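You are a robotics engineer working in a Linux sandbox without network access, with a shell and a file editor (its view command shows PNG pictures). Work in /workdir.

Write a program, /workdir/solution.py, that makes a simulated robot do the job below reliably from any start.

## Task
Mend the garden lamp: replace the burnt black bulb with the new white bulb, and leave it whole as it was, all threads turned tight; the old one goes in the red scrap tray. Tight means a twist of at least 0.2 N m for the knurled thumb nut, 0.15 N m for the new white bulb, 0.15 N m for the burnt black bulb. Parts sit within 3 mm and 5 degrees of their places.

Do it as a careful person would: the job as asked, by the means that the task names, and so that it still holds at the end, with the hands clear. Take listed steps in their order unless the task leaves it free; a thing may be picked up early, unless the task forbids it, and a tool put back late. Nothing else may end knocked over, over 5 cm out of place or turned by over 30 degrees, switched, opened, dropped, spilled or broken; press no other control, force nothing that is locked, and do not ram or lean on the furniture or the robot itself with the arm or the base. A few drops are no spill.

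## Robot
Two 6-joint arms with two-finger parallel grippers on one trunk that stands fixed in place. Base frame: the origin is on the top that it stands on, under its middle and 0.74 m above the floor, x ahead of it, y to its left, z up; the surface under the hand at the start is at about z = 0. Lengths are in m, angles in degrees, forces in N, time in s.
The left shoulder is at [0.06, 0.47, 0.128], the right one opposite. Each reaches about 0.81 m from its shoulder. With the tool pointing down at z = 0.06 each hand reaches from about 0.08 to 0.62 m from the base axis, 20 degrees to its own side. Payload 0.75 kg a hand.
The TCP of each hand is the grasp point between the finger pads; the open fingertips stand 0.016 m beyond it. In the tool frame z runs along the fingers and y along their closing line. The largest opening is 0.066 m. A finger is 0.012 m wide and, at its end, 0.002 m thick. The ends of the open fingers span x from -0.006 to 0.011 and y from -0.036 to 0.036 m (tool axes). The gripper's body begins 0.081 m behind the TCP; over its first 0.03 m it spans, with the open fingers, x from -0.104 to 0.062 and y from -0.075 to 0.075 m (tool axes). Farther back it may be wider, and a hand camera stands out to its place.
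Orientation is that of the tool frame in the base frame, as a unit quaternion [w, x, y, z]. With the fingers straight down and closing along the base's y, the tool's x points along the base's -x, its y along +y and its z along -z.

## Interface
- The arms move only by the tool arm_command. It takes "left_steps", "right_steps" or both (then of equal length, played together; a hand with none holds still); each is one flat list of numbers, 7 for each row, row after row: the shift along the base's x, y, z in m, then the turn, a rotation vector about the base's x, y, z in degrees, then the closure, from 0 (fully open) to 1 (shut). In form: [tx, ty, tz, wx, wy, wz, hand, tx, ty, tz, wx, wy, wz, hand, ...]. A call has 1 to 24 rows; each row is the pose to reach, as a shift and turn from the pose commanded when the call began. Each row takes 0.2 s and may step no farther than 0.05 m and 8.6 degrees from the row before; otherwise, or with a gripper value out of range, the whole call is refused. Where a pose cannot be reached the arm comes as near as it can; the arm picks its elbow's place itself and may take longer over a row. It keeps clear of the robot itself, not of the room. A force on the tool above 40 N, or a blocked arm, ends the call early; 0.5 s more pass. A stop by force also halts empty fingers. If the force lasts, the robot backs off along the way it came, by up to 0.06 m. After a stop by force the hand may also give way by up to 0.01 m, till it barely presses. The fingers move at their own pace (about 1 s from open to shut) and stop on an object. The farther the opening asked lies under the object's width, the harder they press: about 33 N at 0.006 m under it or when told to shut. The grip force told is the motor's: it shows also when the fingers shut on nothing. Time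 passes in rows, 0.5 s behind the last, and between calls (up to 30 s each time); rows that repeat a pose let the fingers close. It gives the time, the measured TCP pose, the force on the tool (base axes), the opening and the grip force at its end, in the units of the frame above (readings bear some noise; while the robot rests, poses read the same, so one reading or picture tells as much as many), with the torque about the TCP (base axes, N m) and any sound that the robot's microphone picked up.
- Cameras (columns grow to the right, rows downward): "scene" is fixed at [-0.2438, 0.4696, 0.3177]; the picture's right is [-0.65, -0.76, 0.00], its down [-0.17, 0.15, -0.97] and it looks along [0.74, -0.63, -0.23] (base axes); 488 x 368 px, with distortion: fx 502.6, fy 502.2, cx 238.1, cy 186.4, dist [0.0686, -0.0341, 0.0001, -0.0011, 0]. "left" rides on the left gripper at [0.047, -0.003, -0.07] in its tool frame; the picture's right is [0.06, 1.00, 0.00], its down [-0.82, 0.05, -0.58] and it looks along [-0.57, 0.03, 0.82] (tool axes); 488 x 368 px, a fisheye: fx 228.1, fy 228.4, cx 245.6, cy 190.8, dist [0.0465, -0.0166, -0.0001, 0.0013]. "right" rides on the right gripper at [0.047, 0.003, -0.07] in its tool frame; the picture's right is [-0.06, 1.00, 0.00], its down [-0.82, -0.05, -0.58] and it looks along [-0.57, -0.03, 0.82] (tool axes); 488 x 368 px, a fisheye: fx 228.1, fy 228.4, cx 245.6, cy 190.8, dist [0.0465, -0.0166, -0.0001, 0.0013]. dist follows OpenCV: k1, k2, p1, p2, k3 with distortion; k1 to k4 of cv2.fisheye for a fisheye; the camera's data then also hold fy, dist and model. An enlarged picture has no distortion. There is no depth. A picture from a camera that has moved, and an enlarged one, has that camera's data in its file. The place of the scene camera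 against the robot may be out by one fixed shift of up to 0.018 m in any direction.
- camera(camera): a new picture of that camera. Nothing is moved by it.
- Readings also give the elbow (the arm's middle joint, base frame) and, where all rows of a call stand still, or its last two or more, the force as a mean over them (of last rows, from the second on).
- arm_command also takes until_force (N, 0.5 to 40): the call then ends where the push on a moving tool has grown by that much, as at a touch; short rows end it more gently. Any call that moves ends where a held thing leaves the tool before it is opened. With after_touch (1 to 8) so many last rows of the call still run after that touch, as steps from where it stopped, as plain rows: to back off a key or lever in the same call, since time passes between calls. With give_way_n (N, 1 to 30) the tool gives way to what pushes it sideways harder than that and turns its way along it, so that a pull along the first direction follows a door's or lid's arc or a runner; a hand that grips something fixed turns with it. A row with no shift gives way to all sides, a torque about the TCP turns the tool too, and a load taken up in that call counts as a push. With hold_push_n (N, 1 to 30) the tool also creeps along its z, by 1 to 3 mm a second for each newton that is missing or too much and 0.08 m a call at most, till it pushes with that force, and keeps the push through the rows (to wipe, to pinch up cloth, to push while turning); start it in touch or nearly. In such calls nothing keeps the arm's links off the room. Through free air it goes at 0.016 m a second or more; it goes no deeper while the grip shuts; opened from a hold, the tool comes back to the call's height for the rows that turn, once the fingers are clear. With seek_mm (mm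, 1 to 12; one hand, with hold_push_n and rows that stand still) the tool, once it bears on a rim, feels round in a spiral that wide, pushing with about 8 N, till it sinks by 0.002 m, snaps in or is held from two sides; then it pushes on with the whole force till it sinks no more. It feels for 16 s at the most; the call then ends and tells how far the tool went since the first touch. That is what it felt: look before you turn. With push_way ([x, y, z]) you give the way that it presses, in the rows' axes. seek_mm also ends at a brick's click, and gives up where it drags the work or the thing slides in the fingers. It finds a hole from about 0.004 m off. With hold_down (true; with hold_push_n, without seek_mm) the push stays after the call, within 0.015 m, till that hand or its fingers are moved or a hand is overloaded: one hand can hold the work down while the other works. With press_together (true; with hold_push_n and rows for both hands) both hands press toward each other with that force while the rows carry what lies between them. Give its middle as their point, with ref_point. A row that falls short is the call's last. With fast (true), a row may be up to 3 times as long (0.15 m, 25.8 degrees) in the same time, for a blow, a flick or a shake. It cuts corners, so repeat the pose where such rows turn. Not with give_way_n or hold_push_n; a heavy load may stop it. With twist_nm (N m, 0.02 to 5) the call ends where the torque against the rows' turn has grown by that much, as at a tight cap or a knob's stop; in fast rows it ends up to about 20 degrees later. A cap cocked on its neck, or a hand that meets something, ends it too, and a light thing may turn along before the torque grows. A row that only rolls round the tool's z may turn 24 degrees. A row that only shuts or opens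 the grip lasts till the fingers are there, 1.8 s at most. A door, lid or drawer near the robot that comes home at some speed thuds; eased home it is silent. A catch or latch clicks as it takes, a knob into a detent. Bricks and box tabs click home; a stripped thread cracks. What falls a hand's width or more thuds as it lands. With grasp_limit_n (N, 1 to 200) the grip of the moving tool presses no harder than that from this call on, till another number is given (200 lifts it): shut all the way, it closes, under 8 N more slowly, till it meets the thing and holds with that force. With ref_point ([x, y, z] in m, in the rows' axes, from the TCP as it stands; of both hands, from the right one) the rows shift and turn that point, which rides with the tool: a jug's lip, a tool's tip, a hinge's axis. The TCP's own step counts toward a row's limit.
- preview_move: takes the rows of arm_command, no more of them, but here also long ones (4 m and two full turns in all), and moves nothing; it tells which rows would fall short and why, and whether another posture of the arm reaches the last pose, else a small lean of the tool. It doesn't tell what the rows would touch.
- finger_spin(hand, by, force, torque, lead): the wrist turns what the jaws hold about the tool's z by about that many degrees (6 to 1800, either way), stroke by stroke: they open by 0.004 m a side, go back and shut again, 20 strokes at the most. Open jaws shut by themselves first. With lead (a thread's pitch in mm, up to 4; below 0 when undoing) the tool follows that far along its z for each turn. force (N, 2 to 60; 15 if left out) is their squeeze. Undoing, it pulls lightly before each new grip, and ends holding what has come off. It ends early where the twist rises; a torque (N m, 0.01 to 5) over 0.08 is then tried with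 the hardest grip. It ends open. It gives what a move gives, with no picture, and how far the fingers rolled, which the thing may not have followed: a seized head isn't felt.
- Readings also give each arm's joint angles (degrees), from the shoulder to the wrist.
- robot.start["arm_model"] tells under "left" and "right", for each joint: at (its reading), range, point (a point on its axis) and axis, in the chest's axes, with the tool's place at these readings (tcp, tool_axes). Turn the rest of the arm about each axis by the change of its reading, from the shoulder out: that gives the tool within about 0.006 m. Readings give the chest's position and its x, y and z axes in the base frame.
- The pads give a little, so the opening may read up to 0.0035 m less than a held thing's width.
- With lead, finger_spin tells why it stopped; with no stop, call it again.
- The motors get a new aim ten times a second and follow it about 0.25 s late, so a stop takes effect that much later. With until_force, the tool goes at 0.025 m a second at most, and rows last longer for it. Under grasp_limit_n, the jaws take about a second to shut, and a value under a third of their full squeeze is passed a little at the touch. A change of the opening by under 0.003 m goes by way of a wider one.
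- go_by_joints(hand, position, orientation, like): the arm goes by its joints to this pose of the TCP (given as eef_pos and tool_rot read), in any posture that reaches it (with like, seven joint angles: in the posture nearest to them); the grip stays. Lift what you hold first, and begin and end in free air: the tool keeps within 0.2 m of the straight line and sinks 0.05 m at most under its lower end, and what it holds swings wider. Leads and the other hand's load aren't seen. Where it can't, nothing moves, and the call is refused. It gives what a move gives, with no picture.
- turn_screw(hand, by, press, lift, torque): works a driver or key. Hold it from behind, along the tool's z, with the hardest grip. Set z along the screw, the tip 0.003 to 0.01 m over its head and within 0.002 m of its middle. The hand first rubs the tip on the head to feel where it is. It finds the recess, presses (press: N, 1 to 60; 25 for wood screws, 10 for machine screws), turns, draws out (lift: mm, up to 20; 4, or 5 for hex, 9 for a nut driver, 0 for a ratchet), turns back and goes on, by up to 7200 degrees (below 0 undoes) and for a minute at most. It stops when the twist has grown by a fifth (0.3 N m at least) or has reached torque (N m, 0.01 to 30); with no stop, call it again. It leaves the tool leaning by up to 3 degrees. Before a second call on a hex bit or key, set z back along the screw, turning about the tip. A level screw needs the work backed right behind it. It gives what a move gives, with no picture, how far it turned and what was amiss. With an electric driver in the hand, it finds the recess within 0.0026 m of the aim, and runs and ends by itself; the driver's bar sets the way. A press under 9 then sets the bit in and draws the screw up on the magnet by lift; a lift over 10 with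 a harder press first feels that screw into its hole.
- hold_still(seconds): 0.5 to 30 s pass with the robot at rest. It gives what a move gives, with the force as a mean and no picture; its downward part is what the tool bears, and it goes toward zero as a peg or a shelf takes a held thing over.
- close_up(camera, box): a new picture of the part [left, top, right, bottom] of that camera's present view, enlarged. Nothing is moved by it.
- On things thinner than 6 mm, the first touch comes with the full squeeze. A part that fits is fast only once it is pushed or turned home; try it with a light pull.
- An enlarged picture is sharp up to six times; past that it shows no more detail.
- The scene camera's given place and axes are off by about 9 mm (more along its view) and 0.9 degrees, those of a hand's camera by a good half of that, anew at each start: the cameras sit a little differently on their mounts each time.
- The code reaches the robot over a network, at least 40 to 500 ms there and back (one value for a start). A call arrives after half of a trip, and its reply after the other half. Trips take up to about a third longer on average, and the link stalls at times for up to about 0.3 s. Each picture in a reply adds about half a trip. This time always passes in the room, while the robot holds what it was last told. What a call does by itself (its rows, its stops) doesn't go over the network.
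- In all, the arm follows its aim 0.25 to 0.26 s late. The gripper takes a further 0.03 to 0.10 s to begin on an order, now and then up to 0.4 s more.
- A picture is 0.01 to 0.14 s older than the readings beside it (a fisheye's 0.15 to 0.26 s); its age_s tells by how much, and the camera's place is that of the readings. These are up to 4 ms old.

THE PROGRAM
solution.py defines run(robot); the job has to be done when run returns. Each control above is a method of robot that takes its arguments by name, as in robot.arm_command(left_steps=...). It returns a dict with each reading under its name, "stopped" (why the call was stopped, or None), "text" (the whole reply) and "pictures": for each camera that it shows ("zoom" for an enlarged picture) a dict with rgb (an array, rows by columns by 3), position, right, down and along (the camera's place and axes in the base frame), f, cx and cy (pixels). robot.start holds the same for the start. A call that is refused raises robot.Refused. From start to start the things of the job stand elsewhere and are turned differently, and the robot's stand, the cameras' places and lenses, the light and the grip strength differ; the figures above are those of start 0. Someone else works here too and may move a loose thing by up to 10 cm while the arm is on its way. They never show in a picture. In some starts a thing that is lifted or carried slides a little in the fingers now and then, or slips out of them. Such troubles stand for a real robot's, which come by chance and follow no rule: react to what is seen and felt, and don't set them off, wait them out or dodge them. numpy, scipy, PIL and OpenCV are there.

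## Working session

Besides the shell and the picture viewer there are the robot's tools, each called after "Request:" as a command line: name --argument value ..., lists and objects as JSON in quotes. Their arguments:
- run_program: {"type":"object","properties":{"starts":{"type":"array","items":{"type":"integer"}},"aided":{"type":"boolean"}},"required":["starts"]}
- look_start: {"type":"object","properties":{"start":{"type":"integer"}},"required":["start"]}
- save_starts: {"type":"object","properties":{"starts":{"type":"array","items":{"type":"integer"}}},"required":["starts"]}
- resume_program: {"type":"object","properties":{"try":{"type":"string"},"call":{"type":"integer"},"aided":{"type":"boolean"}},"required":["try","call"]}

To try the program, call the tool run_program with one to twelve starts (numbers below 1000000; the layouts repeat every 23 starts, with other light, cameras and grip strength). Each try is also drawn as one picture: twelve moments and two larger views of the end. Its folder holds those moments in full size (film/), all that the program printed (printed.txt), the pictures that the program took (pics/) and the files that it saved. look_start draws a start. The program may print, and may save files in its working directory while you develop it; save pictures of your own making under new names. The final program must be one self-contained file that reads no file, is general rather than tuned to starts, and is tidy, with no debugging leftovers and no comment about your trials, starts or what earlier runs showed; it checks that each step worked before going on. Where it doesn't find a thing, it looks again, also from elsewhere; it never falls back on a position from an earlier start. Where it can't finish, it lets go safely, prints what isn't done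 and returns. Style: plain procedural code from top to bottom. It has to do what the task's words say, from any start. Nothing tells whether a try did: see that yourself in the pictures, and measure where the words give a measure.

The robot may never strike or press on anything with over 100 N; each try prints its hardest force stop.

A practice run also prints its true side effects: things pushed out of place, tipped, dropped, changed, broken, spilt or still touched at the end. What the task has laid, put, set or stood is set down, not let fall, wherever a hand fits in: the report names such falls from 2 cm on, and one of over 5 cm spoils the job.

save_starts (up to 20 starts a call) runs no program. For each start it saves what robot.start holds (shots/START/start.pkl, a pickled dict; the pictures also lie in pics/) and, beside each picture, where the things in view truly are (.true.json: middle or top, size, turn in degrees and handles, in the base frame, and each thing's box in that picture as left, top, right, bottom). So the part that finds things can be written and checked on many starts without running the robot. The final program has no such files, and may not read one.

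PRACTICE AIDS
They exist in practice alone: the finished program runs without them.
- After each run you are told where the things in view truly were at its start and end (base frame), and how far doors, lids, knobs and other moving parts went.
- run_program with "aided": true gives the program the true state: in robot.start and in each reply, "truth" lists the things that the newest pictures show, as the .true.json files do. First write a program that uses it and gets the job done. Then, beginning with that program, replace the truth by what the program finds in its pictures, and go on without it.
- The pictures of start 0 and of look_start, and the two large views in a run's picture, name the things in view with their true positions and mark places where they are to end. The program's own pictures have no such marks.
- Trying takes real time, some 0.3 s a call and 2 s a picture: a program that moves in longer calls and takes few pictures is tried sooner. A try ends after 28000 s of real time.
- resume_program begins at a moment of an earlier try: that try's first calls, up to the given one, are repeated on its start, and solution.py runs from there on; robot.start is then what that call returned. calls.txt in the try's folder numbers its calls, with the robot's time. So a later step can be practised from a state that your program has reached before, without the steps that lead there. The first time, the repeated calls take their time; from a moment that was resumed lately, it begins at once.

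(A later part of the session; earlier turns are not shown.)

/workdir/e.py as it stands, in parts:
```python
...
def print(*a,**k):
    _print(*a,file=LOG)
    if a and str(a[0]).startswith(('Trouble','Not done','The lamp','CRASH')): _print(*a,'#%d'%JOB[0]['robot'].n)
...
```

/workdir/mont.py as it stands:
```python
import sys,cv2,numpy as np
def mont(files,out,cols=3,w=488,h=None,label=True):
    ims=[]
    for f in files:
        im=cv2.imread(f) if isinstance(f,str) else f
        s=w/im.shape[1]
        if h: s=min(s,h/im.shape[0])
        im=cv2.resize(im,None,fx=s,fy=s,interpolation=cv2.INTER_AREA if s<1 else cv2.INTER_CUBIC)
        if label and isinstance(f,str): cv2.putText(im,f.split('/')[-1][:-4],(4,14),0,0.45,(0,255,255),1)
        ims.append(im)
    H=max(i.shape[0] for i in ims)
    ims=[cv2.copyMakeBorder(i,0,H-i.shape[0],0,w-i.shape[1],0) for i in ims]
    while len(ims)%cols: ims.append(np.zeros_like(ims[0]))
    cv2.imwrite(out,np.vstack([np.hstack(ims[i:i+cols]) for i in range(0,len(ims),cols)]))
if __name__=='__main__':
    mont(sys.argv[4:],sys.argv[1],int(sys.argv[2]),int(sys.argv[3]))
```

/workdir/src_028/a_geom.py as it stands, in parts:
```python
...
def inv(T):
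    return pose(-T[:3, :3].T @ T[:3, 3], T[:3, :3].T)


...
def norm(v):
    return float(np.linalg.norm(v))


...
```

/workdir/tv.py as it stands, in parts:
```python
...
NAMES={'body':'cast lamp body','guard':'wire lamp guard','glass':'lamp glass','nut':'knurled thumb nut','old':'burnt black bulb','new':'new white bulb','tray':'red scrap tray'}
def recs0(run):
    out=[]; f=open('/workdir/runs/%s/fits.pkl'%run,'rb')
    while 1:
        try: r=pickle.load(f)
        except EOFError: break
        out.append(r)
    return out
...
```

```bash
cd /workdir && cat src/j_hand.py
```

```text
# ---------------------------------------------------------------- choosing grips

LEANS = (0, 9, 18, 27, 36)
STIFFNESS = 5200     # newtons of squeeze for each metre that the fingers are asked to be narrower than they can


def yaw_of(T):
    return heading(T[:3, 1]) - 90


def grip_pose(name, T, yaw, lean):
    """The tool's pose that grips a part whose pose is T."""
    R = upright(yaw, lean)
    return pose(apply(T, (0, 0, PARTS[name]['grip'])) - R @ PARTS[name]['pad'], R)


def placing(held, foot, yaw):
    """The tool's pose, at this yaw, that stands a held part upright with its foot at this point."""
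    return pose(foot, rot_z(yaw - yaw_of(inv(held)))) @ inv(held)


def lift_of(name):
    """How far a part has to rise from its seat to be clear of the lamp."""
    return PARTS[name].get('clear', PARTS[name]['entry'] + 0.002) + 0.006 - PARTS[name]['rest']


def lamp_parts(job):
    return [name for name, (holder, _) in job['parts'].items() if holder == 'lamp']


def pose_cost(job, arm, T, name, lift, at_lamp):
    """How awkward it is to work on a part with the tool at T and to rise from there; inf if it cannot be done."""
    spare = stretch(arm, raised(T, lift))
    q = joints_for(arm, T) if spare > 0.005 else None
    if q is None:
        return np.inf
    discs = discs_of(job, [name, 'tray'] + (lamp_parts(job) if at_lamp else []))
    room = clearance(job, apply(T, hand_points(PARTS[name]['opening'])), discs)
    if room < 0.002:
        return np.inf
    return (abs(q[5]) / 170)**2 + 3 * max(0, 1 - room / 0.025) + 2 * max(0, 1 - spare / 0.025) + 2 * max(0, 1 - q[4] / 40)


def facing_lamp(job, name):
    """Yaws at which the fingers fit beside the guard at a nut, each with its departure from the best."""
    yaw = heading(-PARTS[name]['x'] * job['lamp'][:3, 0])
    return [(yaw + off, off) for off in (0, -8, 8, -16, 16)]


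def all_round(arm, p):
    return [(bearing(arm, p) + off, 0) for off in range(-150, 151, 30)]


def seat_poses(job, arm, name, held):
    """Tool poses that would put a held part loose on its seat, each with a cost."""
    seat = job['lamp'] @ on_lamp(name, 'rest')
    if 'pitch' not in PARTS[name]:
        poses = [(seat @ pose(R=rot_z(a)) @ inv(held), 30 * bool(a)) for a in (0, 180)]
    else:
        yaws = facing_lamp(job, name) if 'x' in PARTS[name] else all_round(arm, seat[:3, 3])
        poses = [(placing(held, seat[:3, 3], yaw), abs(off) / 10) for yaw, off in yaws]
    return [(cost + pose_cost(job, arm, T, name, lift_of(name), True), T) for T, cost in poses]


def tray_poses(job, arm, name, held):
    """Tool poses that would lay a held bulb in the tray, leaning, with its tip on the floor; each with a cost."""
    centre, poses = place_of(job, 'tray')[:3, 3], []
    for yaw, _ in all_round(arm, centre):
        out = rot_z(yaw)
        T = placing(held, centre + 0.02 * out[:, 0] + (0, 0, 0.004), yaw)
        foot = apply(T, held[:3, 3])
        T = pose(foot, spin(out[:, 1], -max(0, 40 - np.degrees(np.arccos(min(1, -T[2, 2])))))) @ pose(-foot) @ T
        poses.append((pose_cost(job, arm, T, name, 0.04, False), T))
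    return poses


def table_poses(job, arm, name, held):
    """Tool poses that would stand a held part on bare mat, clear of all else and near the lamp; each with a cost."""
    part, discs = PARTS[name], discs_of(job, [])
    radius, top = max(abs(x) + r for x, r, _ in part['discs']), max(top for _, _, top in part['discs'])
    bare = ndimage.distance_transform_edt(np.pad(job['free'], 1))[1:-1, 1:-1] * CELL - radius
    apart = (np.linalg.norm(CELLS[:, :, None, :2] - discs[:, :2], axis=-1) - discs[:, 2]).min(-1) - radius
    reach = np.linalg.norm(CELLS - arm['point'][1] * (1, 1, 0), axis=-1)
    cost = (np.linalg.norm(CELLS[..., :2] - place_of(job, name)[:2, 3], axis=-1) / 0.1 + 3 * np.maximum(0, 1 - bare / 0.03)
            + 5 * np.maximum(0, 1 - apart / (0.06 if top > 0.05 else 0.045)) + np.maximum(0, abs(reach - 0.37) - 0.1) / 0.03)
    cost[(bare < 0.005) | (apart < 0.012) | (CELLS[..., 0] < 0.1)] = np.inf
    poses = []
    for _ in range(6):
        best = np.unravel_index(np.argmin(cost), cost.shape)
        for yaw, _ in all_round(arm, CELLS[best]):
            T = placing(held, CELLS[best], yaw)
            turn = abs(wrap(yaw - yaw_of(tool(arm)))) / 360
            poses.append((cost[best] + turn + pose_cost(job, arm, T, name, 0.05, False), T))
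        cost[np.linalg.norm(CELLS - CELLS[best], axis=-1) < 0.04] = np.inf
    return poses


def cheapest(options, failure):
    best = min(options, key=lambda option: option[0], default=[np.inf])
    if best[0] == np.inf:
        raise Trouble(failure)
    return best


def carrying_grip(job, name, goals=None):
    """The arm, yaw and lean with which to pick a part up so that it can be put down at one of the goals."""
    T, at_lamp, options = place_of(job, name), job['parts'][name][0] == 'lamp', []
    for lean in LEANS:
        for arm in job['arms'].values():
            if name == 'guard':
                yaws = [(heading(T[:3, 0]) + a, 15 * (a % 180 == 0)) for a in (0, 90, 180, 270)]
            else:
                yaws = facing_lamp(job, name) if at_lamp and 'x' in PARTS[name] else all_round(arm, T[:3, 3])
            onward = None
            for yaw, off in yaws:
                G = grip_pose(name, standing(T), yaw, lean)
                cost = pose_cost(job, arm, G, name, lift_of(name) if at_lamp else 0.01, at_lamp)
                if cost < np.inf and goals and (onward is None or 'pitch' not in PARTS[name]):
                    onward = min(c for c, _ in goals(job, arm, name, inv(G) @ standing(T)))
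                away = min(1, norm(tool(arm)[:3, 3] - G[:3, 3]) / 0.3)
                options.append((cost + (onward or 0) + abs(off) / 10 + lean / 6 + away, arm, yaw, lean))
        if min(option[0] for option in options) < (lean + 9) / 6:
            break
    return cheapest(options, 'no arm can carry the %s' % name)[1:]


def turning_grip(job, name):
    """The arm and yaw with which to turn a threaded part; notes between which angles its wrist may roll."""
    T, options = standing(place_of(job, name)), []
    nut, gap = 'x' in PARTS[name], PARTS[name]['opening']
    for arm in job['arms'].values():
        for yaw, off in facing_lamp(job, name) if nut else all_round(arm, T[:3, 3]):
            G = grip_pose(name, job['lamp'] @ on_lamp(name, 'rest'), yaw, 0)
            cost = pose_cost(job, arm, G, name, 0.004, True)
            if cost < np.inf:
                middle, (least, most) = joints_for(arm, G)[5] + off, arm['range'][5] + (3, -3)
                half = 23.5 if nut else 47
                low = max(least, middle - half - 6, min(middle - half, most - 2 * half))
                high = min(most, middle + half + 6, low + 2 * half)
                discs = discs_of(job, lamp_parts(job))
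                room = min(clearance(job, apply(G @ pose(R=rot_z(a)), hand_points(gap)), discs) for a in np.linspace(-half, half, 5))
                away = min(1, norm(tool(arm)[:3, 3] - G[:3, 3]) / 0.3)
                cost += 3 * (2 * half / (high - low) - 1) + abs(off) / 10 + away + 9 * max(0, 1 - room / 0.015)
                options.append((cost, arm, yaw, (low, high)))
    _, arm, yaw, arm['window'] = cheapest(options, 'no arm can turn the %s' % name)
    return arm, yaw, 0


# ---------------------------------------------------------------- handling parts

def grip(job, arm, name, force):
    """Shuts the fingers on a part with about this force. Gives the closure."""
    gap = PARTS[name]['width'] - force / STIFFNESS
    for _ in range(3):
        set_gap(job, arm, gap)
        if force > 25 or abs(arm['squeeze'] - force) < 0.25 * force:
            break
        gap += (arm['squeeze'] - force) / STIFFNESS
    return arm['closure']


def off_centre(job, arm, name):
    """Where the part's gripping point lies from its place between the pads, in the tool's frame."""
    return apply(inv(tool(arm)) @ place_of(job, name), (0, 0, PARTS[name]['grip'])) - PARTS[name]['pad']


def centred(job, arm, name, slack=1.0):
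    return (np.abs(off_centre(job, arm, name)) < np.multiply(slack, PARTS[name]['slack'])).all()


def rise(job, arm, height, pace=0.012):
    move(job, arm, leaned(arm, raised(tool(arm), height)), pace)


def reach_for(job, name, choose):
    """Brings an open hand round a part, looking on the way and starting anew if it has moved. Gives the arm."""
    part = PARTS[name]
    over = max(top for _, _, top in part['discs']) - part['grip'] + 0.016 - part['pad'][2] + 0.008
    for attempt in range(6):
        arm, yaw, lean = choose()
        planned = place_of(job, name)

        def aim(height=0.0):
            return raised(grip_pose(name, standing(place_of(job, name)), yaw, lean), height)

        def still_there():
            if not see(job, arm, name):
                find(job, 'body' if job['parts'][name][0] == 'lamp' else name)
            shift = twist(planned, place_of(job, name))
            return norm(shift[:3]) < 0.015 and abs(shift[5]) < 0.1

        use(job, arm)
        away = twist(tool(arm), aim())
        if norm(away[:2]) > 0.006 or abs(away[2]) > over + 0.02 or norm(away[3:5]) > 0.1:
            travel(job, arm, leaned(arm, at_height(aim(), max(HIGH, aim(over + 0.015)[2, 3]))))
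            set_gap(job, arm, part['opening'])
            if not still_there():
                continue
            move(job, arm, leaned(arm, aim(over + 0.012)), 0.022)
            lower(job, arm, leaned(arm, aim(over)), part['pad'], 0.006, 0.0015)
        else:
            set_gap(job, arm, part['opening'])
            play_rows(job, arm, roll_rows(arm, [(joints_for(arm, aim())[5], arm['closure'])]))
        for trial in range(3):
            if not still_there():
                break
            tilt = norm(twist(tool(arm), aim())[3:5])
            if centred(job, arm, name, 1 + 0.3 * trial) and tilt < 0.03 + 0.01 * trial:
                return arm
            if tool(arm)[2, 3] < aim(0.005)[2, 3] or tilt > 0.03:
                move(job, arm, aim(0.015), 0.006)
            lower(job, arm, aim(), part['pad'], 0.005, 0.0012)
    raise Trouble('the hand could not be brought round the %s' % name)


def holding(job, arm, name, pic):
    """Checks by squeeze and sight that a part is still in the hand, and notes how it lies there."""
    if arm['squeeze'] > 2 and arm['gap'] > PARTS[name]['width'] - 0.012 and see_part(job, arm, pic, name):
        return
    T = place_of(job, name)
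    job['parts'][name] = 'table', pose((*T[:2, 3], 0), standing(T)[:3, :3])
    raise Trouble('the %s has left the hand' % name)


def held_fast(job, arm, pic, before, height):
    """Whether the lamp has held the hand back, or come along with it, on a lift by this height from the pose before."""
    shape, others = lamp_shape(job), around(job, arm, job['seated'])
    stayed, followed = inv(eye(arm)) @ job['lamp'], inv(before @ arm['mount']) @ job['lamp']
    found = best_fit(fit(pic, shape, T, others, [3, 3, 3, 4, 4, 4], (3, 1.5, 0.8)) for T in (stayed, followed))
    job['note']('follows', arm, pic, shape, found, others)
    near = apply(inv(job['lamp']), before[:3, 3]) * (1, 1, 0) + (0, 0, 0.03)
    risen, lifted = apply(eye(arm) @ found['T'], near)[2] - apply(job['lamp'], near)[2], tool(arm)[2, 3] - before[2, 3]
    job['say']('risen', risen, lifted)
    return lifted < 0.4 * height or risen > max(0.0025, 0.4 * lifted)


def pick(job, name, goals=None):
    """Grips a loose part and lifts it clear. Gives the arm, or None if a light pull shows that it is still fast."""
    arm, part = reach_for(job, name, lambda: carrying_grip(job, name, goals)), PARTS[name]
    at_lamp = job['parts'][name][0] == 'lamp'
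    threaded = at_lamp and 'pitch' in part
    grip(job, arm, name, part['force'])
    before = tool(arm)
    job['parts'][name] = arm['hand'], inv(before) @ place_of(job, name)
    job['seated'] = [n for n in job['seated'] if n != name]
    for height in [0.007] * threaded + [lift_of(name) if at_lamp else 0.012]:
        move(job, arm, raised(before, height), 0.003 if threaded else 0.006)
        pic = snap(job, arm)
        if threaded and held_fast(job, arm, pic, before, height):
            lower(job, arm, before, part['pad'], steer=False)
            let_go(job, arm, name, 'lamp')
            return None
    holding(job, arm, name, pic)
    chart(job, arm, pic)
    return arm


def let_go(job, arm, name, holder):
    T = place_of(job, name)
    job['parts'][name] = holder, inv(job['lamp']) @ T if holder == 'lamp' else standing(T)
    set_gap(job, arm, PARTS[name]['opening'])


def set_down(job, arm, name, goals):
    """Carries a held part to the best of the goals, lowers it till it bears and lets go."""
    _, T = cheapest(goals(job, arm, name, job['parts'][name][1]), 'there is no room for the %s' % name)
    foot = apply(T, job['parts'][name][1][:3, 3])
    travel(job, arm, raised(T, 0.04))
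    holding(job, arm, name, snap(job, arm))
    point = job['parts'][name][1][:3, 3]
    T = pose(foot - apply(T, point)) @ T
    move(job, arm, raised(T, 0.018), 0.012)
    lower(job, arm, raised(T, -0.006), point, 0.003, steer=False)
    job['trace'](arm, None)
    let_go(job, arm, name, 'table')


def roll(job, arm, plan):
    return play_rows(job, arm, roll_rows(arm, plan))


def keep_on(job, arm, name):
    steady(job, arm, grip_pose(name, standing(place_of(job, name)), yaw_of(tool(arm)), 0))
    job['say']('keep', name, off_centre(job, arm, name) * 1000, np.degrees(tool(arm)[:2, 2]), arm['sag'][[1, 2, 4]], arm['gap'])


def turned(job, name, degrees):
    """Notes how far a part has gone along its thread with this turn of the fingers."""
    part, T = PARTS[name], job['parts'][name][1]
    job['parts'][name] = 'lamp', at_height(T, np.clip(T[2, 3] - 0.9 * degrees / 360 * part['pitch'], part['seat'], part['rest']))


def strokes(job, arm, name, degrees, force):
    """Turns a part by about so many degrees, clockwise if positive, stroke by stroke."""
    start, end = arm['window'] if degrees > 0 else arm['window'][::-1]
    keep_on(job, arm, name)
    roll(job, arm, [(start, arm['closure'])])
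    shut, loose = grip(job, arm, name, force), closure_for(PARTS[name]['width'] + 0.007)
    count, most = int(abs(degrees / (end - start))) + 1, 24 // (2 * int(abs(end - start) / 23.8) + 4)
    stroke = [(start + degrees / count, shut)] * 2 + [(start, loose)] * 2
    for first in range(0, count, most):
        if not roll(job, arm, stroke * min(most, count - first)):
            break
        turned(job, name, degrees / count * min(most, count - first))
        keep_on(job, arm, name)
    roll(job, arm, [(arm['command'][5], loose), ((start + end) / 2, loose)])
```

```bash
cd /workdir && cat src/k_job.py; cat full.py; cat build.sh; cat devrun.py
```

```text
# ---------------------------------------------------------------- the job

def new_job(robot):
    start, seated = robot.start, ['body', 'guard', 'glass', 'nut a', 'nut b']
    job = {'robot': robot, 'arms': {hand: make_arm(start, hand) for hand in SLOT}, 'x': np.zeros(len(SPREAD)),
           'P': np.diag(SPREAD**2), 'lamp': pose((0.3, 0, -1)), 'seated': seated,
           'parts': {name: ('lamp', pose() if name == 'body' else on_lamp(name, 'seat')) for name in seated + ['old bulb']},
           'hill': np.zeros(CELLS.shape[:2]), **{key: np.zeros(CELLS.shape[:2], bool) for key in ('free', 'mat', 'paper')}}
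    job['note'] = job['log'] = job['trace'] = job['say'] = job['done'] = lambda *a: None
    take_readings(job, start)
    for hand, arm in job['arms'].items():
        nominal = inv(read_pose(start, hand)) @ camera_pose(start['pictures'][hand])
        arm.update(nominal=nominal, mount=nominal, offset=np.zeros(6), sag=np.zeros(6), closure=0.0)
        set_aim(arm, chain(arm, arm['q'])[0])
    return job


def seen_height(job, arm, name):
    """Looks at a part on the lamp and tells how high its foot is."""
    if not see(job, arm, name):
        raise Trouble('the %s is not where it should be' % name)
    return job['parts'][name][1][2, 3]


def take_hold(job, name):
    return reach_for(job, name, lambda: turning_grip(job, name))


def unscrew(job, name):
    """Turns a part until it lies loose at the start of its thread."""
    part, arm, turn = PARTS[name], take_hold(job, name), 360 / PARTS[name]['pitch']
    job['seated'] = [n for n in job['seated'] if n != name]
    strokes(job, arm, name, -90, part['force'])
    for attempt in range(8):
        left = part['rest'] - seen_height(job, arm, name)
        job['say']('unscrew', name, left, off_centre(job, arm, name) * 1000, arm['gap'])
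        if not centred(job, arm, name, 1.6):
            arm = take_hold(job, name)
        needed = 1.2 * (max(left, 0) + 0.0013) + 80 / turn
        strokes(job, arm, name, -min(needed, 0.0048) * turn, part['spin'])
        if needed < 0.0048:
            return
    raise Trouble('the %s does not come undone' % name)


def put_on(job, arm, name):
    """Carries a held part to the lamp, lowers it on to its seat, looking before each narrow passage, and lets go."""
    part = PARTS[name]
    gates = [level for level in ('clear', 'entry') if level in part]
    for attempt in range(6):
        first = cheapest(seat_poses(job, arm, name, job['parts'][name][1]), 'the %s cannot be brought to the lamp' % name)[1]
        facing, planned = standing(inv(job['lamp']) @ first @ job['parts'][name][1])[:3, :3], job['lamp']

        def aim(level, height):
            return raised(job['lamp'] @ on_lamp(name, level) @ pose(R=facing), height) @ inv(job['parts'][name][1])

        def look():
            pic = snap(job, arm)
            there = see_lamp(job, arm, pic)
            holding(job, arm, name, pic)
            miss = inv(on_lamp(name, 'rest') @ pose(R=facing)) @ inv(job['lamp']) @ place_of(job, name)
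            job['say']('put_on', name, there, np.round(miss[:3, 3] * 1000, 1), np.degrees(rotvec(miss)).round(1))
            return there, norm(miss[:2, 3]) + 0.066 * abs(rotvec(miss)[2]) * bool(part['period']), miss[2, 3]

        travel(job, arm, leaned(arm, aim(gates[0], 0.022)))
        if not look()[0]:
            find(job, 'body')
        if norm(twist(planned, job['lamp'])[:3]) > 0.012 or norm(twist(planned, job['lamp'])[3:]) > 0.1:
            continue
        for level in gates:
            for trial in range(4):
                lower(job, arm, aim(level, 0.0035), job['parts'][name][1][:3, 3], 0.004, 0.0007)
                if look()[1] < (0.0022 if level == 'clear' else 0.0011) + 0.0002 * trial:
                    break
                move(job, arm, aim(level, 0.015), 0.006)
        lower(job, arm, aim('rest', -0.002), job['parts'][name][1][:3, 3], 0.003, steer=False)
        if look()[2] < 0.0022:
            return let_go(job, arm, name, 'lamp')
        move(job, arm, aim(gates[0], 0.01), 0.006)
    raise Trouble('the %s does not go on to its seat' % name)


def twist_felt(arm):
    return -float(arm['torque'] @ tool(arm)[:3, 2])


def run_down(job, name):
    """Spins a part down its thread until it is nearly home."""
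    part, arm = PARTS[name], take_hold(job, name)
    for attempt in range(6):
        left = seen_height(job, arm, name) - part['seat']
        job['say']('screw', name, left, off_centre(job, arm, name) * 1000)
        if left < max(part['spare'] + 0.0013, 0.003):
            return
        if not centred(job, arm, name, 1.6):
            arm = take_hold(job, name)
        strokes(job, arm, name, min(left - part['spare'], 0.0048) / part['pitch'] * 360, part['spin'])
    raise Trouble('the %s does not run down its thread' % name)


def wring(job, arm, name):
    """Turns a part on, step by step, until the wrist has felt its twist clearly or often. Tells whether it has."""
    part, start = PARTS[name], arm['window'][0]
    end, loose = min(arm['window'][1], start + part['sweep']), closure_for(part['width'] + 0.007)
    keep_on(job, arm, name)
    roll(job, arm, [(start, loose), (start + 6, loose)])
    friction = max(twist_felt(arm) - 0.08, 0)
    shut, angle, felt, sure = grip(job, arm, name, part['wring']), start + 6, 0.0, 0.0
    for step in range(30):
        plan = []
        if angle > end - 1:
            turned(job, name, 0.8 * (end - start))
            keep_on(job, arm, name)
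            plan, angle = [(arm['q'][5], shut), (arm['q'][5], loose), (start, loose), (start, shut)], start
        angle = min(end, angle + part['steps'][int(felt > 0.55)])
        roll(job, arm, plan + [(angle, shut)])
        felt = (twist_felt(arm) - friction) / part['tight']
        job['say']('tighten', name, angle - start, felt * part['tight'], friction, arm['squeeze'])
        if not centred(job, arm, name, (2.2, 2.2, 1.4)):
            break
        sure = 0 if felt < 0.5 else sure + np.clip(felt - 0.7, 0, part['trust'])
        if sure >= 1:
            break
    roll(job, arm, [(arm['q'][5], shut), (arm['q'][5], loose), (np.mean(arm['window']), loose)])
    return sure >= 1


def tighten(job, name):
    for attempt in range(5):
        arm = take_hold(job, name)
        if wring(job, arm, name) and seen_height(job, arm, name) < PARTS[name]['seat'] + 0.0025:
            return note_seated(job, name)
    raise Trouble('the %s does not get tight' % name)


def note_seated(job, name):
    job['parts'][name] = 'lamp', on_lamp(name, 'seat')
    job['seated'].append(name)


def take_off(job, name, goals):
    """Takes a part off the lamp and sets it down at one of the goals."""
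    for attempt in range(3):
        if job['parts'][name][0] == 'lamp' and 'pitch' in PARTS[name]:
            unscrew(job, name)
        if job['parts'][name][0] == 'table' and goals is table_poses:
            return find(job, name)
        arm = job['arms'].get(job['parts'][name][0]) or pick(job, name, goals)
        if arm is not None:
            return set_down(job, arm, name, goals)
    raise Trouble('the %s does not come off' % name)


def scrap(job, name):
    take_off(job, name, tray_poses)
    del job['parts'][name]


def put_back(job, name):
    """Puts a part in its place on the lamp and makes it fast."""
    if job['parts'][name][0] != 'lamp':
        put_on(job, job['arms'].get(job['parts'][name][0]) or pick(job, name, seat_poses), name)
    if 'pitch' in PARTS[name]:
        run_down(job, name)
    else:
        note_seated(job, name)


def back_off(job):
    """Lifts any hand that is down among the parts."""
    for arm in job['arms'].values():
        if not held_by(job, arm) and arm['squeeze'] > 2:
            set_gap(job, arm, arm['gap'] + 0.01)
        if tool(arm)[2, 3] < HIGH - 0.01:
            rise(job, arm, 0.03 if held_by(job, arm) else HIGH - tool(arm)[2, 3])


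def retire(job):
    for arm in job['arms'].values():
        park(job, arm)


STEPS = [('find the lamp, the new bulb and the tray', survey),
         *[('take the %s off' % name, take_off, name, table_poses) for name in ('nut a', 'nut b', 'guard', 'glass')],
         ('put the old bulb in the tray', scrap, 'old bulb'),
         ('put the new bulb in', put_back, 'new bulb'), ('tighten the new bulb', tighten, 'new bulb'),
         *[('put the %s on' % name, put_back, name) for name in ('glass', 'guard', 'nut a', 'nut b')],
         *[('tighten the %s' % name, tighten, name) for name in ('nut b', 'nut a')],
         ('take the hands away', retire)]


def run(robot):
    job = new_job(robot)
    for index, (what, step, *arguments) in enumerate(STEPS):
        for attempt in range(4):
            try:
                if attempt:
                    back_off(job)
                step(job, *arguments)
                job['done'](what)
                break
            except (Trouble, robot.Refused) as trouble:
                print('Trouble while trying to %s: %s' % (what, trouble))
        else:
            print('Not done:', '; '.join(step[0] for step in STEPS[index:]))
            return
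    print('The lamp is mended.')

import sys, traceback, builtins
LOG=open('log.txt','w',buffering=1); _print=builtins.print
def print(*a,**k):
    _print(*a,file=LOG)
    if a and str(a[0]).startswith(('Trouble','Not done','The lamp','CRASH')): _print(*a,'#%d'%JOB[0]['robot'].n)
_run,_new,JOB=run,new_job,[]
def new_job(robot):
    global STEPS
    if BLOB:
        job=restore(robot.r,BLOB); take_readings(job,robot.start); STEPS=STEPS[job.get('ndone',0):]
    else: job=_new(robot); dev_hooks(job)
    job['verbose']=1; JOB.append(job)
    def done(what):
        job['ndone']=job.get('ndone',0)+1
        print('DONE',what,belief(job),'|',tr(job,*NAMES)); save(job,'s%02d'%job['ndone'])
    job['done']=done
    return job
_back=back_off
def back_off(job):
    save(job,'t%d'%job['robot'].n); print('BACK',belief(job),'|',tr(job,*NAMES)); _back(job)
def run(robot):
    t0=time.time()
    try: _run(Spy(robot))
    except Exception: print('CRASH',traceback.format_exc()[-700:]); save(JOB[0],'crash')
    _print('steps',JOB[0].get('ndone'),'calls',JOB[0]['robot'].n,'sim',JOB[0]['robot'].time,'real',round(time.time()-t0))
#!/bin/bash
# build.sh exp.py [state.pkl]
cd /workdir; cat src/[a-y]_*.py devrun.py > solution.py
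if [ -n "$2" ]; then echo "BLOB='$(base64 -w0 $2)'" >> solution.py; else echo "BLOB=None" >> solution.py; fi
cat $1 >> solution.py; python3 -m py_compile solution.py


import pickle, time, os
np.set_printoptions(suppress=True,precision=1,linewidth=170)
class Spy:
    def __init__(s,robot,n=0): s.r=robot; s.start=robot.start; s.Refused=robot.Refused; s.n=n; s.truth=robot.start.get('truth',[]); s.t0=time.time(); s.time=0
    def __getattr__(s,name):
        def f(**kw):
            r=getattr(s.r,name)(**kw); s.n+=1; s.last=r
            if 'truth' in r: s.truth=r['truth']
            s.time=r.get('time',s.time)
            extra=[l for l in r['text'].split('\n') if not l.startswith(('left_','right_','chest','time','taken')) and 'joints allow' not in l and 'f, cx and cy' not in l]
            if extra or r['stopped']: print('   #%d %s:'%(s.n,name),' | '.join(extra)[:330], '' if not r['stopped'] else 'STOP '+str(r['stopped'])[:40])
            return r
        return f
NAMES={'body':'cast lamp body','guard':'wire lamp guard','glass':'lamp glass','nut':'knurled thumb nut','old':'burnt black bulb','new':'new white bulb','tray':'red scrap tray'}
def tr(job,*names):
    return ' '.join('%s%s y%d t%s'%(n,(np.array(t['centre'])*1000).round().astype(int).tolist(),t['yaw'],t.get('tilt')) for n in names for t in job['robot'].truth if t['name']==NAMES[n] and 'centre' in t).replace(', ',',')
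def dev_hooks(job):
    def note(tag,arm,pic,shape,found,others):
        n=job['robot'].n
        im=cv2.resize(pic['rgb'][:,:,::-1],None,fx=2,fy=2,interpolation=cv2.INTER_CUBIC)
        L=outline(pic,shape,found['T'],others,2.5)
        cols=[(0,0,0),(255,255,0),(255,0,255),(0,255,255),(0,0,255),(255,128,0),(0,128,255),(0,255,0),(0,0,0)]
        for p,m in zip(L['uv'],L['material']):
            q=np.round(2*p+0.5).astype(int); im[q[1]:q[1]+2,q[0]:q[0]+2]=cols[m]
        cv2.putText(im,'%d %s %.2f %d'%(n,tag,found['share'],found['count']),(10,30),0,0.9,(255,255,255),2)
        if job.get('verbose'): print('    fit #%d %s %.2f %d'%(n,tag,found['share'],found['count']))
        cv2.imwrite('o%04d_%s.jpg'%(n,tag.replace(' ','')),im,[1,85])
        rec=dict(tag=tag,n=n,hand=arm['hand'],pic={k:v for k,v in pic.items() if k not in('float','soft','rgb')},T=found['T'],share=found['share'],count=found['count'],eye=eye(arm),mount=arm['mount'],gap=arm['gap'],parts=dict(job['parts']),seated=list(job['seated']),lamp=job.get('lamp'),q=arm['q'].copy(),truth=job['robot'].truth,png=cv2.imencode('.png',pic['rgb'])[1])
        pickle.dump(rec,open('fits.pkl','ab'))
    job['note']=note
    def log(arm,before,goal): pickle.dump((job['robot'].n,arm['hand'],before.copy(),goal.copy(),arm['q'].copy(),arm['command'].copy()),open('moves.pkl','ab'))
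    job['log']=log
    def trace(arm,e):
        if job.get('verbose') and e is not None: print('      lower',np.round(np.r_[e[:3]*1000,np.degrees(e[3:])],1).tolist())
    job['trace']=trace
    job['say']=lambda *a: print('  ',*[round(v,4) if isinstance(v,float) else v for v in a],'#%d t%.0f'%(job['robot'].n,job['robot'].time))
def save(job,tag):
    print('== saved',tag,'call',job['robot'].n,'t',job['robot'].time,'real',round(time.time()-job['robot'].t0))
    pickle.dump((job['robot'].n,{k:v for k,v in job.items() if k not in('robot','note','log','trace','say','done')}),open('state_%s.pkl'%tag.replace(' ','_'),'wb'))
def restore(robot,blob):
    import base64
    n,job=pickle.loads(base64.b64decode(blob)); job['robot']=Spy(robot,n); dev_hooks(job); return job
def rel(job,arm):
    T=inv(job['lamp'])@tool(arm); return '%s tilt %s'%(T[:3,3]*1000,np.degrees(T[:2,2]))
def belief(job,*names):
    return ' '.join('%s:%s%s y%d'%(n,job['parts'][n][0],(place_of(job,n)[:3,3]*1000).round(1).tolist(),heading(place_of(job,n)[:3,0])) for n in names or job['parts']).replace(', ',',')
def show_map(job,tag):
    im=np.zeros(CELLS.shape,np.uint8); im[job['mat']]=(0,90,0); im[job['free']]=(0,200,0); im[job['paper']&~job['mat']]=(255,255,255); im[...,2]=np.maximum(im[...,2],job['hill']*900)
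    im=cv2.resize(im.transpose(1,0,2)[::-1],None,fx=5,fy=5,interpolation=cv2.INTER_NEAREST)
    for x,y,r,t in discs_of(job,[]): cv2.circle(im,(int(x*500+2),int((0.59-y)*500+2)),int(r*500),(0,255,255),1)
    cv2.imwrite('map_%s.png'%tag,im)
```

```bash
cd /workdir && cat exp5.py; cat sl.py; cat tv.py; cat crop.py; cat dev.py; cat layouts.txt | head -40; ls runs | tail -30
```

```text
def true_yaw(job,arm):
    snap(job,arm); R=job['robot'].truth; tcp=tool(arm)[:3,3]
    t=min([t for t in R if t['name']==NAMES['nut'] and 'centre' in t],key=lambda t:norm(t['centre'][:2]-tcp[:2])); b=[t for t in R if t['name']==NAMES['body'] and 'centre' in t][0]
    return -wrap(t['yaw']-b['yaw'])
def probe(job,name,multi):
    part=PARTS[name]; arm=take_hold(job,name); y0=true_yaw(job,arm)
    strokes(job,arm,name,-190,30); job['parts'][name]='lamp',on_lamp(name,'seat')
    start=arm['window'][0]; end=min(arm['window'][1],start+42); loose=closure_for(part['width']+0.007); shut=closure_for(0.016)
    out='P %s %s win%d y%d:'%(name,arm['hand'],end-start,wrap(true_yaw(job,arm)-y0))
    for limit in (0.1,0.15,0.2,0.25,0.3,0.35,0.4,0.45):
        out+=' [%.2f]'%limit
        for k in range(7 if limit<0.12 else 3):
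            keep_on(job,arm,name)
            roll(job,arm,[(arm['q'][5],loose),(start,loose)]); keep_on(job,arm,name)
            plan=[(start,shut),(end,shut)]
            if multi: plan=plan+[(end,shut),(end,loose),(start,loose)]+plan
            ok=play_rows(job,arm,roll_rows(arm,plan),twist_nm=limit); st=job['robot'].last['stopped']
            out+=' %s%d/T%d/y%d/z%.0f'%('' if ok else '*',arm['q'][5]-start,100*twist_felt(arm),wrap(true_yaw(job,arm)-y0),1000*off_centre(job,arm,name)[2])
            if not ok: break
        else:
            if limit>0.12: break
    _print(out); roll(job,arm,[(arm['q'][5],loose),(np.mean(arm['window']),loose)])
STEPS=[STEPS[0],('probe a',probe,'nut a',0),('probe b',probe,'nut b',1),STEPS[-1]]
# compact log: z offsets at keep (k), tighten readings, looks
import sys,re
for run in sys.argv[1:]:
    out=''
    for l in open('/workdir/runs/%s/log.txt'%run):
        w=l.replace('[',' ').replace(']',' ').split()
        if not w: continue
        if w[0]=='keep': out+='%d,%d,%d '%tuple(round(float(v)) for v in w[3:6]) if max(abs(float(v)) for v in w[3:5])>2.5 else '%d '%round(float(w[5]))
        elif w[0]=='tighten': out+='T%d '%(float(w[4])*100)
        elif w[0] in('screw','unscrew'): out+='%s%.1f '%(w[0][0].upper(),float(w[3])*1000)
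        elif w[0]=='risen': out+='R%.0f/%.0f '%(float(w[1])*1000,float(w[2])*1000)
        elif w[0]=='DONE': out+='\n'
        elif w[0]=='Trouble': out+='TROUBLE '
        elif 'held thing left' in l: out+='LEFT '
    print('==',run,re.sub('\n+','\n',out).rstrip())
# tv.py RUN key from to : truth of a thing at each fit record
from dev import *
import sys
np.set_printoptions(suppress=True,precision=1,linewidth=170)
NAMES={'body':'cast lamp body','guard':'wire lamp guard','glass':'lamp glass','nut':'knurled thumb nut','old':'burnt black bulb','new':'new white bulb','tray':'red scrap tray'}
def recs0(run):
    out=[]; f=open('/workdir/runs/%s/fits.pkl'%run,'rb')
    while 1:
        try: r=pickle.load(f)
        except EOFError: break
        out.append(r)
    return out
if __name__=='__main__':
  last=None
  for r in recs0(sys.argv[1]):
    if int(sys.argv[3])<=r['n']<=int(sys.argv[4]):
        s=' '.join('%s%s y%d t%s'%(k,(np.array(t['centre'])*1000).round().astype(int).tolist(),t['yaw'],t.get('tilt')) for k in sys.argv[2].split(',') for t in r['truth'] if t['name']==NAMES[k] and 'centre' in t).replace(', ',',')
        if s!=last: print(r['n'],r['hand'][0],r['tag'],'%.2f'%r['share'],'tcp',((r['eye']@inv(r['mount']))[:3,3]*1000).round().astype(int).tolist(),s)
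        last=s
# crop.py RUN out scale n1:tag n2:tag ... crops round the fitted outline, raw and overlaid
from tv import *
run=sys.argv[1]; sc=float(sys.argv[2]); want=[w.split(':') for w in sys.argv[3:]]; R=recs0(run); ims=[]
for n,tag in want:
    r=[r for r in R if r['n']==int(n) and r['tag'].startswith(tag)][-1]; r['pic']['rgb']=cv2.imdecode(r['png'],1)
    name=r['tag']; shape=PARTS[name]['shape'] if name in PARTS else joined(*[moved(r['parts'][k][1],PARTS[k]['shape']) for k in r['seated']])
    c=project(r['pic'],apply(r['T'],shape['points'].mean(0))); im=draw(r['pic'],[(shape,r['T'],[])],sc); raw=draw(r['pic'],[],sc)
    h=180; x,y=np.clip((c*sc).astype(int),h,[im.shape[1]-h,im.shape[0]-h]); a=np.vstack([raw[y-h:y+h,x-h:x+h],im[y-h:y+h,x-h:x+h]]).copy()
    cv2.putText(a,'%s %.2f'%(n,r['share']),(5,25),0,0.8,(255,255,255),2); ims.append(a)
cv2.imwrite('/workdir/m.png',np.hstack(ims))
import glob,pickle,numpy as np,cv2
for f in sorted(glob.glob('/workdir/src/[a-y]_*.py')): exec(compile(open(f).read(),f,'exec'),globals())
from mont import mont
def draw(pic,items,scale=2,crop=None):
    im=cv2.resize(pic['rgb'][:,:,::-1],None,fx=scale,fy=scale,interpolation=cv2.INTER_CUBIC)
    cols=[(0,0,0),(255,255,0),(255,0,255),(0,255,255),(0,0,255),(255,128,0),(0,128,255),(0,255,0),(0,0,0)]
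    allp=[]
    for mesh,T,others in items:
        L=outline(pic,mesh,T,others,2.0 if scale>1.5 else 3)
        for p,m in zip(L['uv'],L['material']):
            q=np.round((p+0.5)*scale-0.5).astype(int); im[q[1],q[0]]=cols[m]; im[q[1],q[0]+1]=cols[m]; allp.append(q)
    if crop and allp:
        a=np.maximum(np.min(allp,0)-crop,0); b=np.max(allp,0)+crop
        im=im[a[1]:b[1],a[0]:b[0]]
    return im
def tool_of(r,h):
    q=r[h+'_tool_rot']; return pose(r[h+'_eef_pos'],Rotation.from_quat([q[1],q[2],q[3],q[0]]).as_matrix())
def recs(run):
    out=[]; f=open('/workdir/runs/%s/fits.pkl'%run,'rb')
    while 1:
        try: r=pickle.load(f)
        except EOFError: break
        r['pic']['rgb']=cv2.imdecode(r['png'],1); out.append(r)
    return out
START 0 [0.2872, 0.0243, 0.2596] [0.2802, -0.2168, 0.3241] [0.0001, -0.0001, 0.128] [-0.2438  0.4696  0.3177] [ 0.7419 -0.63   -0.2293] [0.06, 0.47, 0.0]
    ('blue cartridge fuse', (0.38, 0.372, 0.03)) [0.021, 0.022, 0.05] -90.0 0 -l-
    ('bulb block', (0.33, 0.195, 0.014)) [0.136, 0.06, 0.027] -90.0 0 slr
    ('burnt black bulb', (0.365, -0.108, 0.059)) [0.044, 0.045, 0.076] -123.0 0 slr
    ('cast lamp body', (0.371, -0.11, 0.024)) [0.174, 0.109, 0.047] -123.0 0 slr
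    ('knurled thumb nut', (0.329, -0.163, 0.04)) [0.026, 0.026, 0.015] -123.0 0 slr
    ('knurled thumb nut', (0.401, -0.052, 0.04)) [0.026, 0.026, 0.015] -123.0 0 sl-
    ('lamp glass', (0.365, -0.108, 0.064)) [0.068, 0.067, 0.087] -123.0 0 slr
    ('leaflet', (0.583, 0.012, 0.133)) [0.42, 0.193, 0.265] -92.0 0 slr
    ('new white bulb', (0.157, 0.06, 0.038)) [0.044, 0.045, 0.076] -25.0 0 slr
    ('red scrap tray', (0.32, -0.32, 0.015)) [0.13, 0.15, 0.03] -90.0 0 slr
    ('wire lamp guard', (0.365, -0.108, 0.078)) [0.153, 0.08, 0.098] -123.0 0 slr
START 1 [0.3445, 0.0757, 0.2412] [0.2988, -0.188, 0.2655] [0.0001, 0.0001, 0.1281] [-0.3435  0.3621  0.4948] [ 0.7331 -0.5365 -0.418 ] [0.06, 0.47, 0.0]
    ('blue cartridge fuse', (0.38, 0.372, 0.03)) [0.021, 0.022, 0.05] -90.0 0 -lr
    ('bulb block', (0.33, 0.195, 0.014)) [0.136, 0.06, 0.027] -90.0 0 slr
    ('burnt black bulb', (0.232, -0.012, 0.059)) [0.044, 0.045, 0.076] -114.0 0 slr
    ('cast lamp body', (0.238, -0.014, 0.024)) [0.174, 0.109, 0.047] -114.0 0 slr
    ('fuse rack', (0.38, 0.454, 0.015)) [0.228, 0.06, 0.03] -90.0 0 -lr
    ('green cartridge fuse', (0.38, 0.413, 0.03)) [0.021, 0.022, 0.05] -90.0 0 -lr
    ('grey cartridge fuse', (0.38, 0.454, 0.03)) [0.021, 0.022, 0.05] -90.0 0 -lr
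    ('knurled thumb nut', (0.205, -0.072, 0.04)) [0.026, 0.026, 0.015] -114.0 0 slr
    ('knurled thumb nut', (0.259, 0.048, 0.04)) [0.026, 0.026, 0.015] -114.0 0 slr
    ('lamp glass', (0.232, -0.012, 0.064)) [0.068, 0.067, 0.087] -114.0 0 slr
    ('leaflet', (0.579, 0.054, 0.133)) [0.42, 0.193, 0.265] -83.0 0 slr
    ('new white bulb', (0.405, -0.007, 0.038)) [0.044, 0.045, 0.076] -73.0 0 slr
    ('porcelain screw cap', (0.293, 0.443, 0.019)) [0.034, 0.034, 0.038] -90.0 0 -lr
    ('red scrap tray', (0.32, -0.32, 0.015)) [0.13, 0.15, 0.03] -90.0 0 slr
    ('wire lamp guard', (0.232, -0.012, 0.078)) [0.153, 0.08, 0.098] -114.0 0 slr
START 2 [0.2885, -0.0016, 0.2158] [0.3474, -0.3339, 0.2531] [0.0002, -0.0001, 0.1279] [-0.484   0.6508  0.3425] [ 0.6677 -0.7298 -0.1468] [0.06, 0.47, 0.0]
    ('blue cartridge fuse', (0.38, 0.372, 0.03)) [0.021, 0.022, 0.05] -90.0 0 -l-
    ('bulb block', (0.33, 0.195, 0.014)) [0.136, 0.06, 0.027] -90.0 0 slr
    ('burnt black bulb', (0.228, -0.082, 0.059)) [0.044, 0.045, 0.076] -84.0 0 slr
    ('cast lamp body', (0.234, -0.081, 0.024)) [0.174, 0.109, 0.047] -84.0 0 slr
    ('knurled thumb nut', (0.221, -0.017, 0.04)) [0.026, 0.026, 0.015] -84.0 0 slr
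    ('knurled thumb nut', (0.234, -0.148, 0.04)) [0.026, 0.026, 0.015] -84.0 0 slr
    ('lamp glass', (0.228, -0.082, 0.064)) [0.068, 0.067, 0.087] -84.0 0 slr
    ('leaflet', (0.552, -0.102, 0.133)) [0.42, 0.193, 0.265] -83.0 0 slr
    ('new white bulb', (0.362, -0.05, 0.038)) [0.044, 0.045, 0.076] -39.0 0 slr
    ('red scrap tray', (0.32, -0.32, 0.015)) [0.13, 0.15, 0.03] -90.0 0 slr
    ('wire lamp guard', (0.228, -0.082, 0.078)) [0.153, 0.08, 0.098] -84.0 0 slr
022_start0
023_start0
024_start0
025_start0
026_start0
027_start1
027_start2
027_start3
027_start4
027_start5
027_start6
028_start10
028_start11
028_start12
028_start13
028_start14
028_start15
028_start17
028_start18
028_start19
028_start7
028_start8
028_start9
029_start13
029_start18
029_start19
029_start8
030_start13
030_start18
030_start19
```

```bash
cd /workdir && python3 tv.py 028_start14 new 0 2000 | tail -22; grep -n "DONE\|Trouble" runs/028_start14/log.txt | cut -c1-140; ls runs/028_start14/*.pkl; for s in 7 8 9 10 11 12 13 15 17 18 19; do echo -n "$s: "; grep -c "search" runs/028_start$s/log.txt; done
```

```text
0 l search body 0.88 tcp [289, -4, 216] new[410,-27,38] y-105 t0
362 r new bulb 0.09 tcp [412, -29, 96] new[411,74,19] y-144 t78
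14:DONE find the lamp, the new bulb and the tray body:lamp[271.6,-82.4,0.1] y-63 guard:lamp[271.6,-82.4,29.1] y-63 glass:lamp[271.6,-82.4,21
63:DONE take the nut a off body:lamp[270.3,-82.7,0.2] y-64 guard:lamp[270.3,-82.7,29.2] y-64 glass:lamp[270.3,-82.7,21.2] y-64 nut a:table[3
112:DONE take the nut b off body:lamp[270.5,-82.9,-0.0] y-64 guard:lamp[270.5,-82.9,29.0] y-64 glass:lamp[270.5,-82.9,21.0] y-64 nut a:table
135:DONE take the guard off body:lamp[270.9,-82.7,0.1] y-64 guard:table[521.9,-440.0,-2.5] y-56 glass:lamp[270.9,-82.7,21.1] y-64 nut a:tabl
160:DONE take the glass off body:lamp[270.5,-82.3,0.1] y-64 guard:table[521.9,-440.0,-2.5] y-56 glass:table[150.8,-180.3,0.7] y-52 nut a:tab
215:DONE put the old bulb in the tray body:lamp[270.8,-83.0,0.2] y-64 guard:table[521.9,-440.0,-2.5] y-56 glass:table[150.8,-180.3,0.7] y-52
290:Trouble while trying to put the new bulb on: the new bulb is not to be found
362:Trouble while trying to put the new bulb on: the new bulb is not to be found
462:Trouble while trying to put the new bulb on: the new bulb is not to be found
534:Trouble while trying to put the new bulb on: the new bulb is not to be found
runs/028_start14/fits.pkl
runs/028_start14/moves.pkl
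runs/028_start14/state_s01.pkl
runs/028_start14/state_s02.pkl
runs/028_start14/state_s03.pkl
runs/028_start14/state_s04.pkl
runs/028_start14/state_s05.pkl
runs/028_start14/state_s06.pkl
runs/028_start14/state_t435.pkl
runs/028_start14/state_t513.pkl
runs/028_start14/state_t622.pkl
7: 4
8: 3
9: 4
10: 4
11: 160
12: 11
13: 3
15: 3
17: 13
18: 5
19: 9
```

```bash
cd /workdir && cat > t18.py <<'E'
# events: jumps of a thing's true place between consecutive fits while not held
from tv import *
for run in sys.argv[1:]:
    last={}; out=[]
    for r in recs0(run):
        for k in ('body','guard','glass','old','new','tray','nut'):
            ts=[t for t in r['truth'] if t['name']==NAMES[k] and 'centre' in t]
            nm={'old':'old bulb','new':'new bulb'}.get(k,k)
            if k=='nut':
                for n in('nut a','nut b'):
                    if r['parts'][n][0]=='table' and ts:
                        d=min(norm(np.array(t['centre'][:2])-r['parts'][n][1][:2,3]) for t in ts)
                        if d>0.02 and r['tag']==n and n not in last: out.append('%s#%d d%.0f'%(n,r['n'],d*1000)); last[n]=1
                continue
            if not ts: continue
            c=np.array(ts[0]['centre']); h=r['parts'].get(nm,('table',))[0]
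            if k in last and h==last[k][1] and (h=='table' or k=='body') and norm(c-last[k][0])>0.006: out.append('%s#%d-%d d%.0f tilt%s'%(k,last[k][2],r['n'],1000*norm(c-last[k][0]),ts[0].get('tilt')))
            last[k]=(c,h,r['n'])
    print(run,out)
E
python3 t18.py $(ls runs | grep -E "^02[678]")
```

```text
026_start0 []
027_start1 []
027_start2 []
027_start3 []
027_start4 []
027_start5 []
027_start6 []
028_start10 []
028_start11 []
028_start12 []
028_start13 []
028_start14 ['new#359-362 d103 tilt78']
028_start15 []
028_start17 ['body#500-537 d9 tilt0']
028_start18 []
028_start19 ['body#396-404 d12 tilt0', 'body#434-479 d7 tilt0']
028_start7 ['nut b#688 d93', 'body#758-772 d6 tilt0']
028_start8 ['body#219-223 d90 tilt1', 'body#223-228 d9 tilt3', 'body#228-233 d13 tilt3', 'body#233-238 d9 tilt5']
028_start9 []
```

```bash
cd /workdir && sed -n 215,245p runs/028_start14/log.txt | cut -c1-200; python3 tv.py 028_start14 new,body 340 370; python3 - <<'E'
import pickle,numpy as np
from tv import *
for r in recs0('028_start14'):
    if 340<r['n']<365: print(r['n'],r['tag'],round(r['share'],2),r['hand'],((r['eye']@inv(r['mount']))[:3,3]*1000).round(), r['gap'],[ (t['centre'],t['tilt']) for t in r['truth'] if t['name']==NAMES['new'] and 'centre' in t])
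E
sed -n 350,364p runs/028_start14/calls.txt | cut -c1-200; python3 tv.py 028_start7 nut 670 700;  python3 tv.py 028_start8 body 215 240
```

```text
DONE put the old bulb in the tray body:lamp[270.8,-83.0,0.2] y-64 guard:table[521.9,-440.0,-2.5] y-56 glass:table[150.8,-180.3,0.7] y-52 nut a:table[392.5,-150.5,-1.7] y-105 nut b:table[238.9,60.2,-0.
== saved s06 call 355 t 623.0 real 885
    fit #359 new bulb 1.00 77
      lower [-0.2, -0.2, -11.3, 0.1, 0.1, -0.1]
      lower [-0.4, -0.5, 2.7, 0.9, -0.4, -0.0]
    fit #362 new bulb 0.09 110
    fit #365 search new bulb 0.44 63
    fit #365 search new bulb 0.36 70
    fit #365 search new bulb 0.39 56
    fit #365 search new bulb 0.43 42
    fit #368 search new bulb 0.48 61
    fit #368 search new bulb 0.70 23
    fit #368 search new bulb 0.33 58
    fit #368 search new bulb 0.43 28
    fit #371 search new bulb 0.43 61
    fit #371 search new bulb 0.44 55
    fit #371 search new bulb 0.34 56
    fit #371 search new bulb 0.28 40
    fit #374 search new bulb 0.52 46
    fit #374 search new bulb 0.35 55
    fit #374 search new bulb 0.44 43
    fit #374 search new bulb 0.32 34
    fit #379 search new bulb 0.68 47
    fit #379 search new bulb 0.35 46
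    fit #379 search new bulb 0.30 57
    fit #379 search new bulb 0.22 23
    fit #384 search new bulb 0.38 48
    fit #384 search new bulb 0.43 44
    fit #384 search new bulb 0.38 26
    fit #387 search new bulb 0.38 37
    fit #387 search new bulb 0.00 0
341 r old bulb 0.99 tcp [271, -83, 112] new[410,-27,38] y-105 t0 body[276,-78,24] y-64 t0
362 r new bulb 0.09 tcp [412, -29, 96] new[411,74,19] y-144 t78 body[276,-78,24] y-64 t0
341 old bulb 0.99 right [271. -83. 112.] 0.0421 [([0.41, -0.027, 0.038], 0)]
345 old bulb 0.88 right [ 312. -305.   89.] 0.0421 [([0.41, -0.027, 0.038], 0)]
359 new bulb 1.0 right [419. -24. 161.] 0.058 [([0.41, -0.027, 0.038], 0)]
362 new bulb 0.09 right [412. -29.  96.] 0.058 [([0.411, 0.074, 0.019], 78)]
350 617.4 s arm_command
351 618.5 s arm_command
352 619.6 s arm_command
353 620.7 s arm_command
354 621.9 s arm_command
355 623.0 s arm_command
356 624.8 s arm_command
357 628.9 s arm_command
358 629.8 s arm_command
359 630.1 s camera
360 631.5 s arm_command
361 632.9 s arm_command
362 633.1 s camera
363 634.8 s arm_command
364 635.7 s arm_command
680 r lamp 0.89 tcp [359, -177, 56] nut[211,-130,8] y-5 t0 nut[358,-174,40] y-128 t0
688 r nut b 0.01 tcp [212, -131, 37] nut[128,-90,8] y4 t0 nut[358,-174,40] y-128 t0
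217 r follows 0.97 tcp [291, -158, 60] body[330,-101,24] y-120 t0
219 r nut b 0.75 tcp [291, -157, 68] body[330,-102,28] y-121 t4
223 r nut b 0.76 tcp [182, -149, 64] body[243,-123,25] y-153 t1
228 r nut b 0.78 tcp [176, -152, 67] body[237,-129,27] y-153 t3
233 r nut b 0.76 tcp [163, -157, 65] body[226,-136,26] y-153 t3
238 r nut b 0.73 tcp [155, -154, 64] body[218,-139,29] y-153 t5
```

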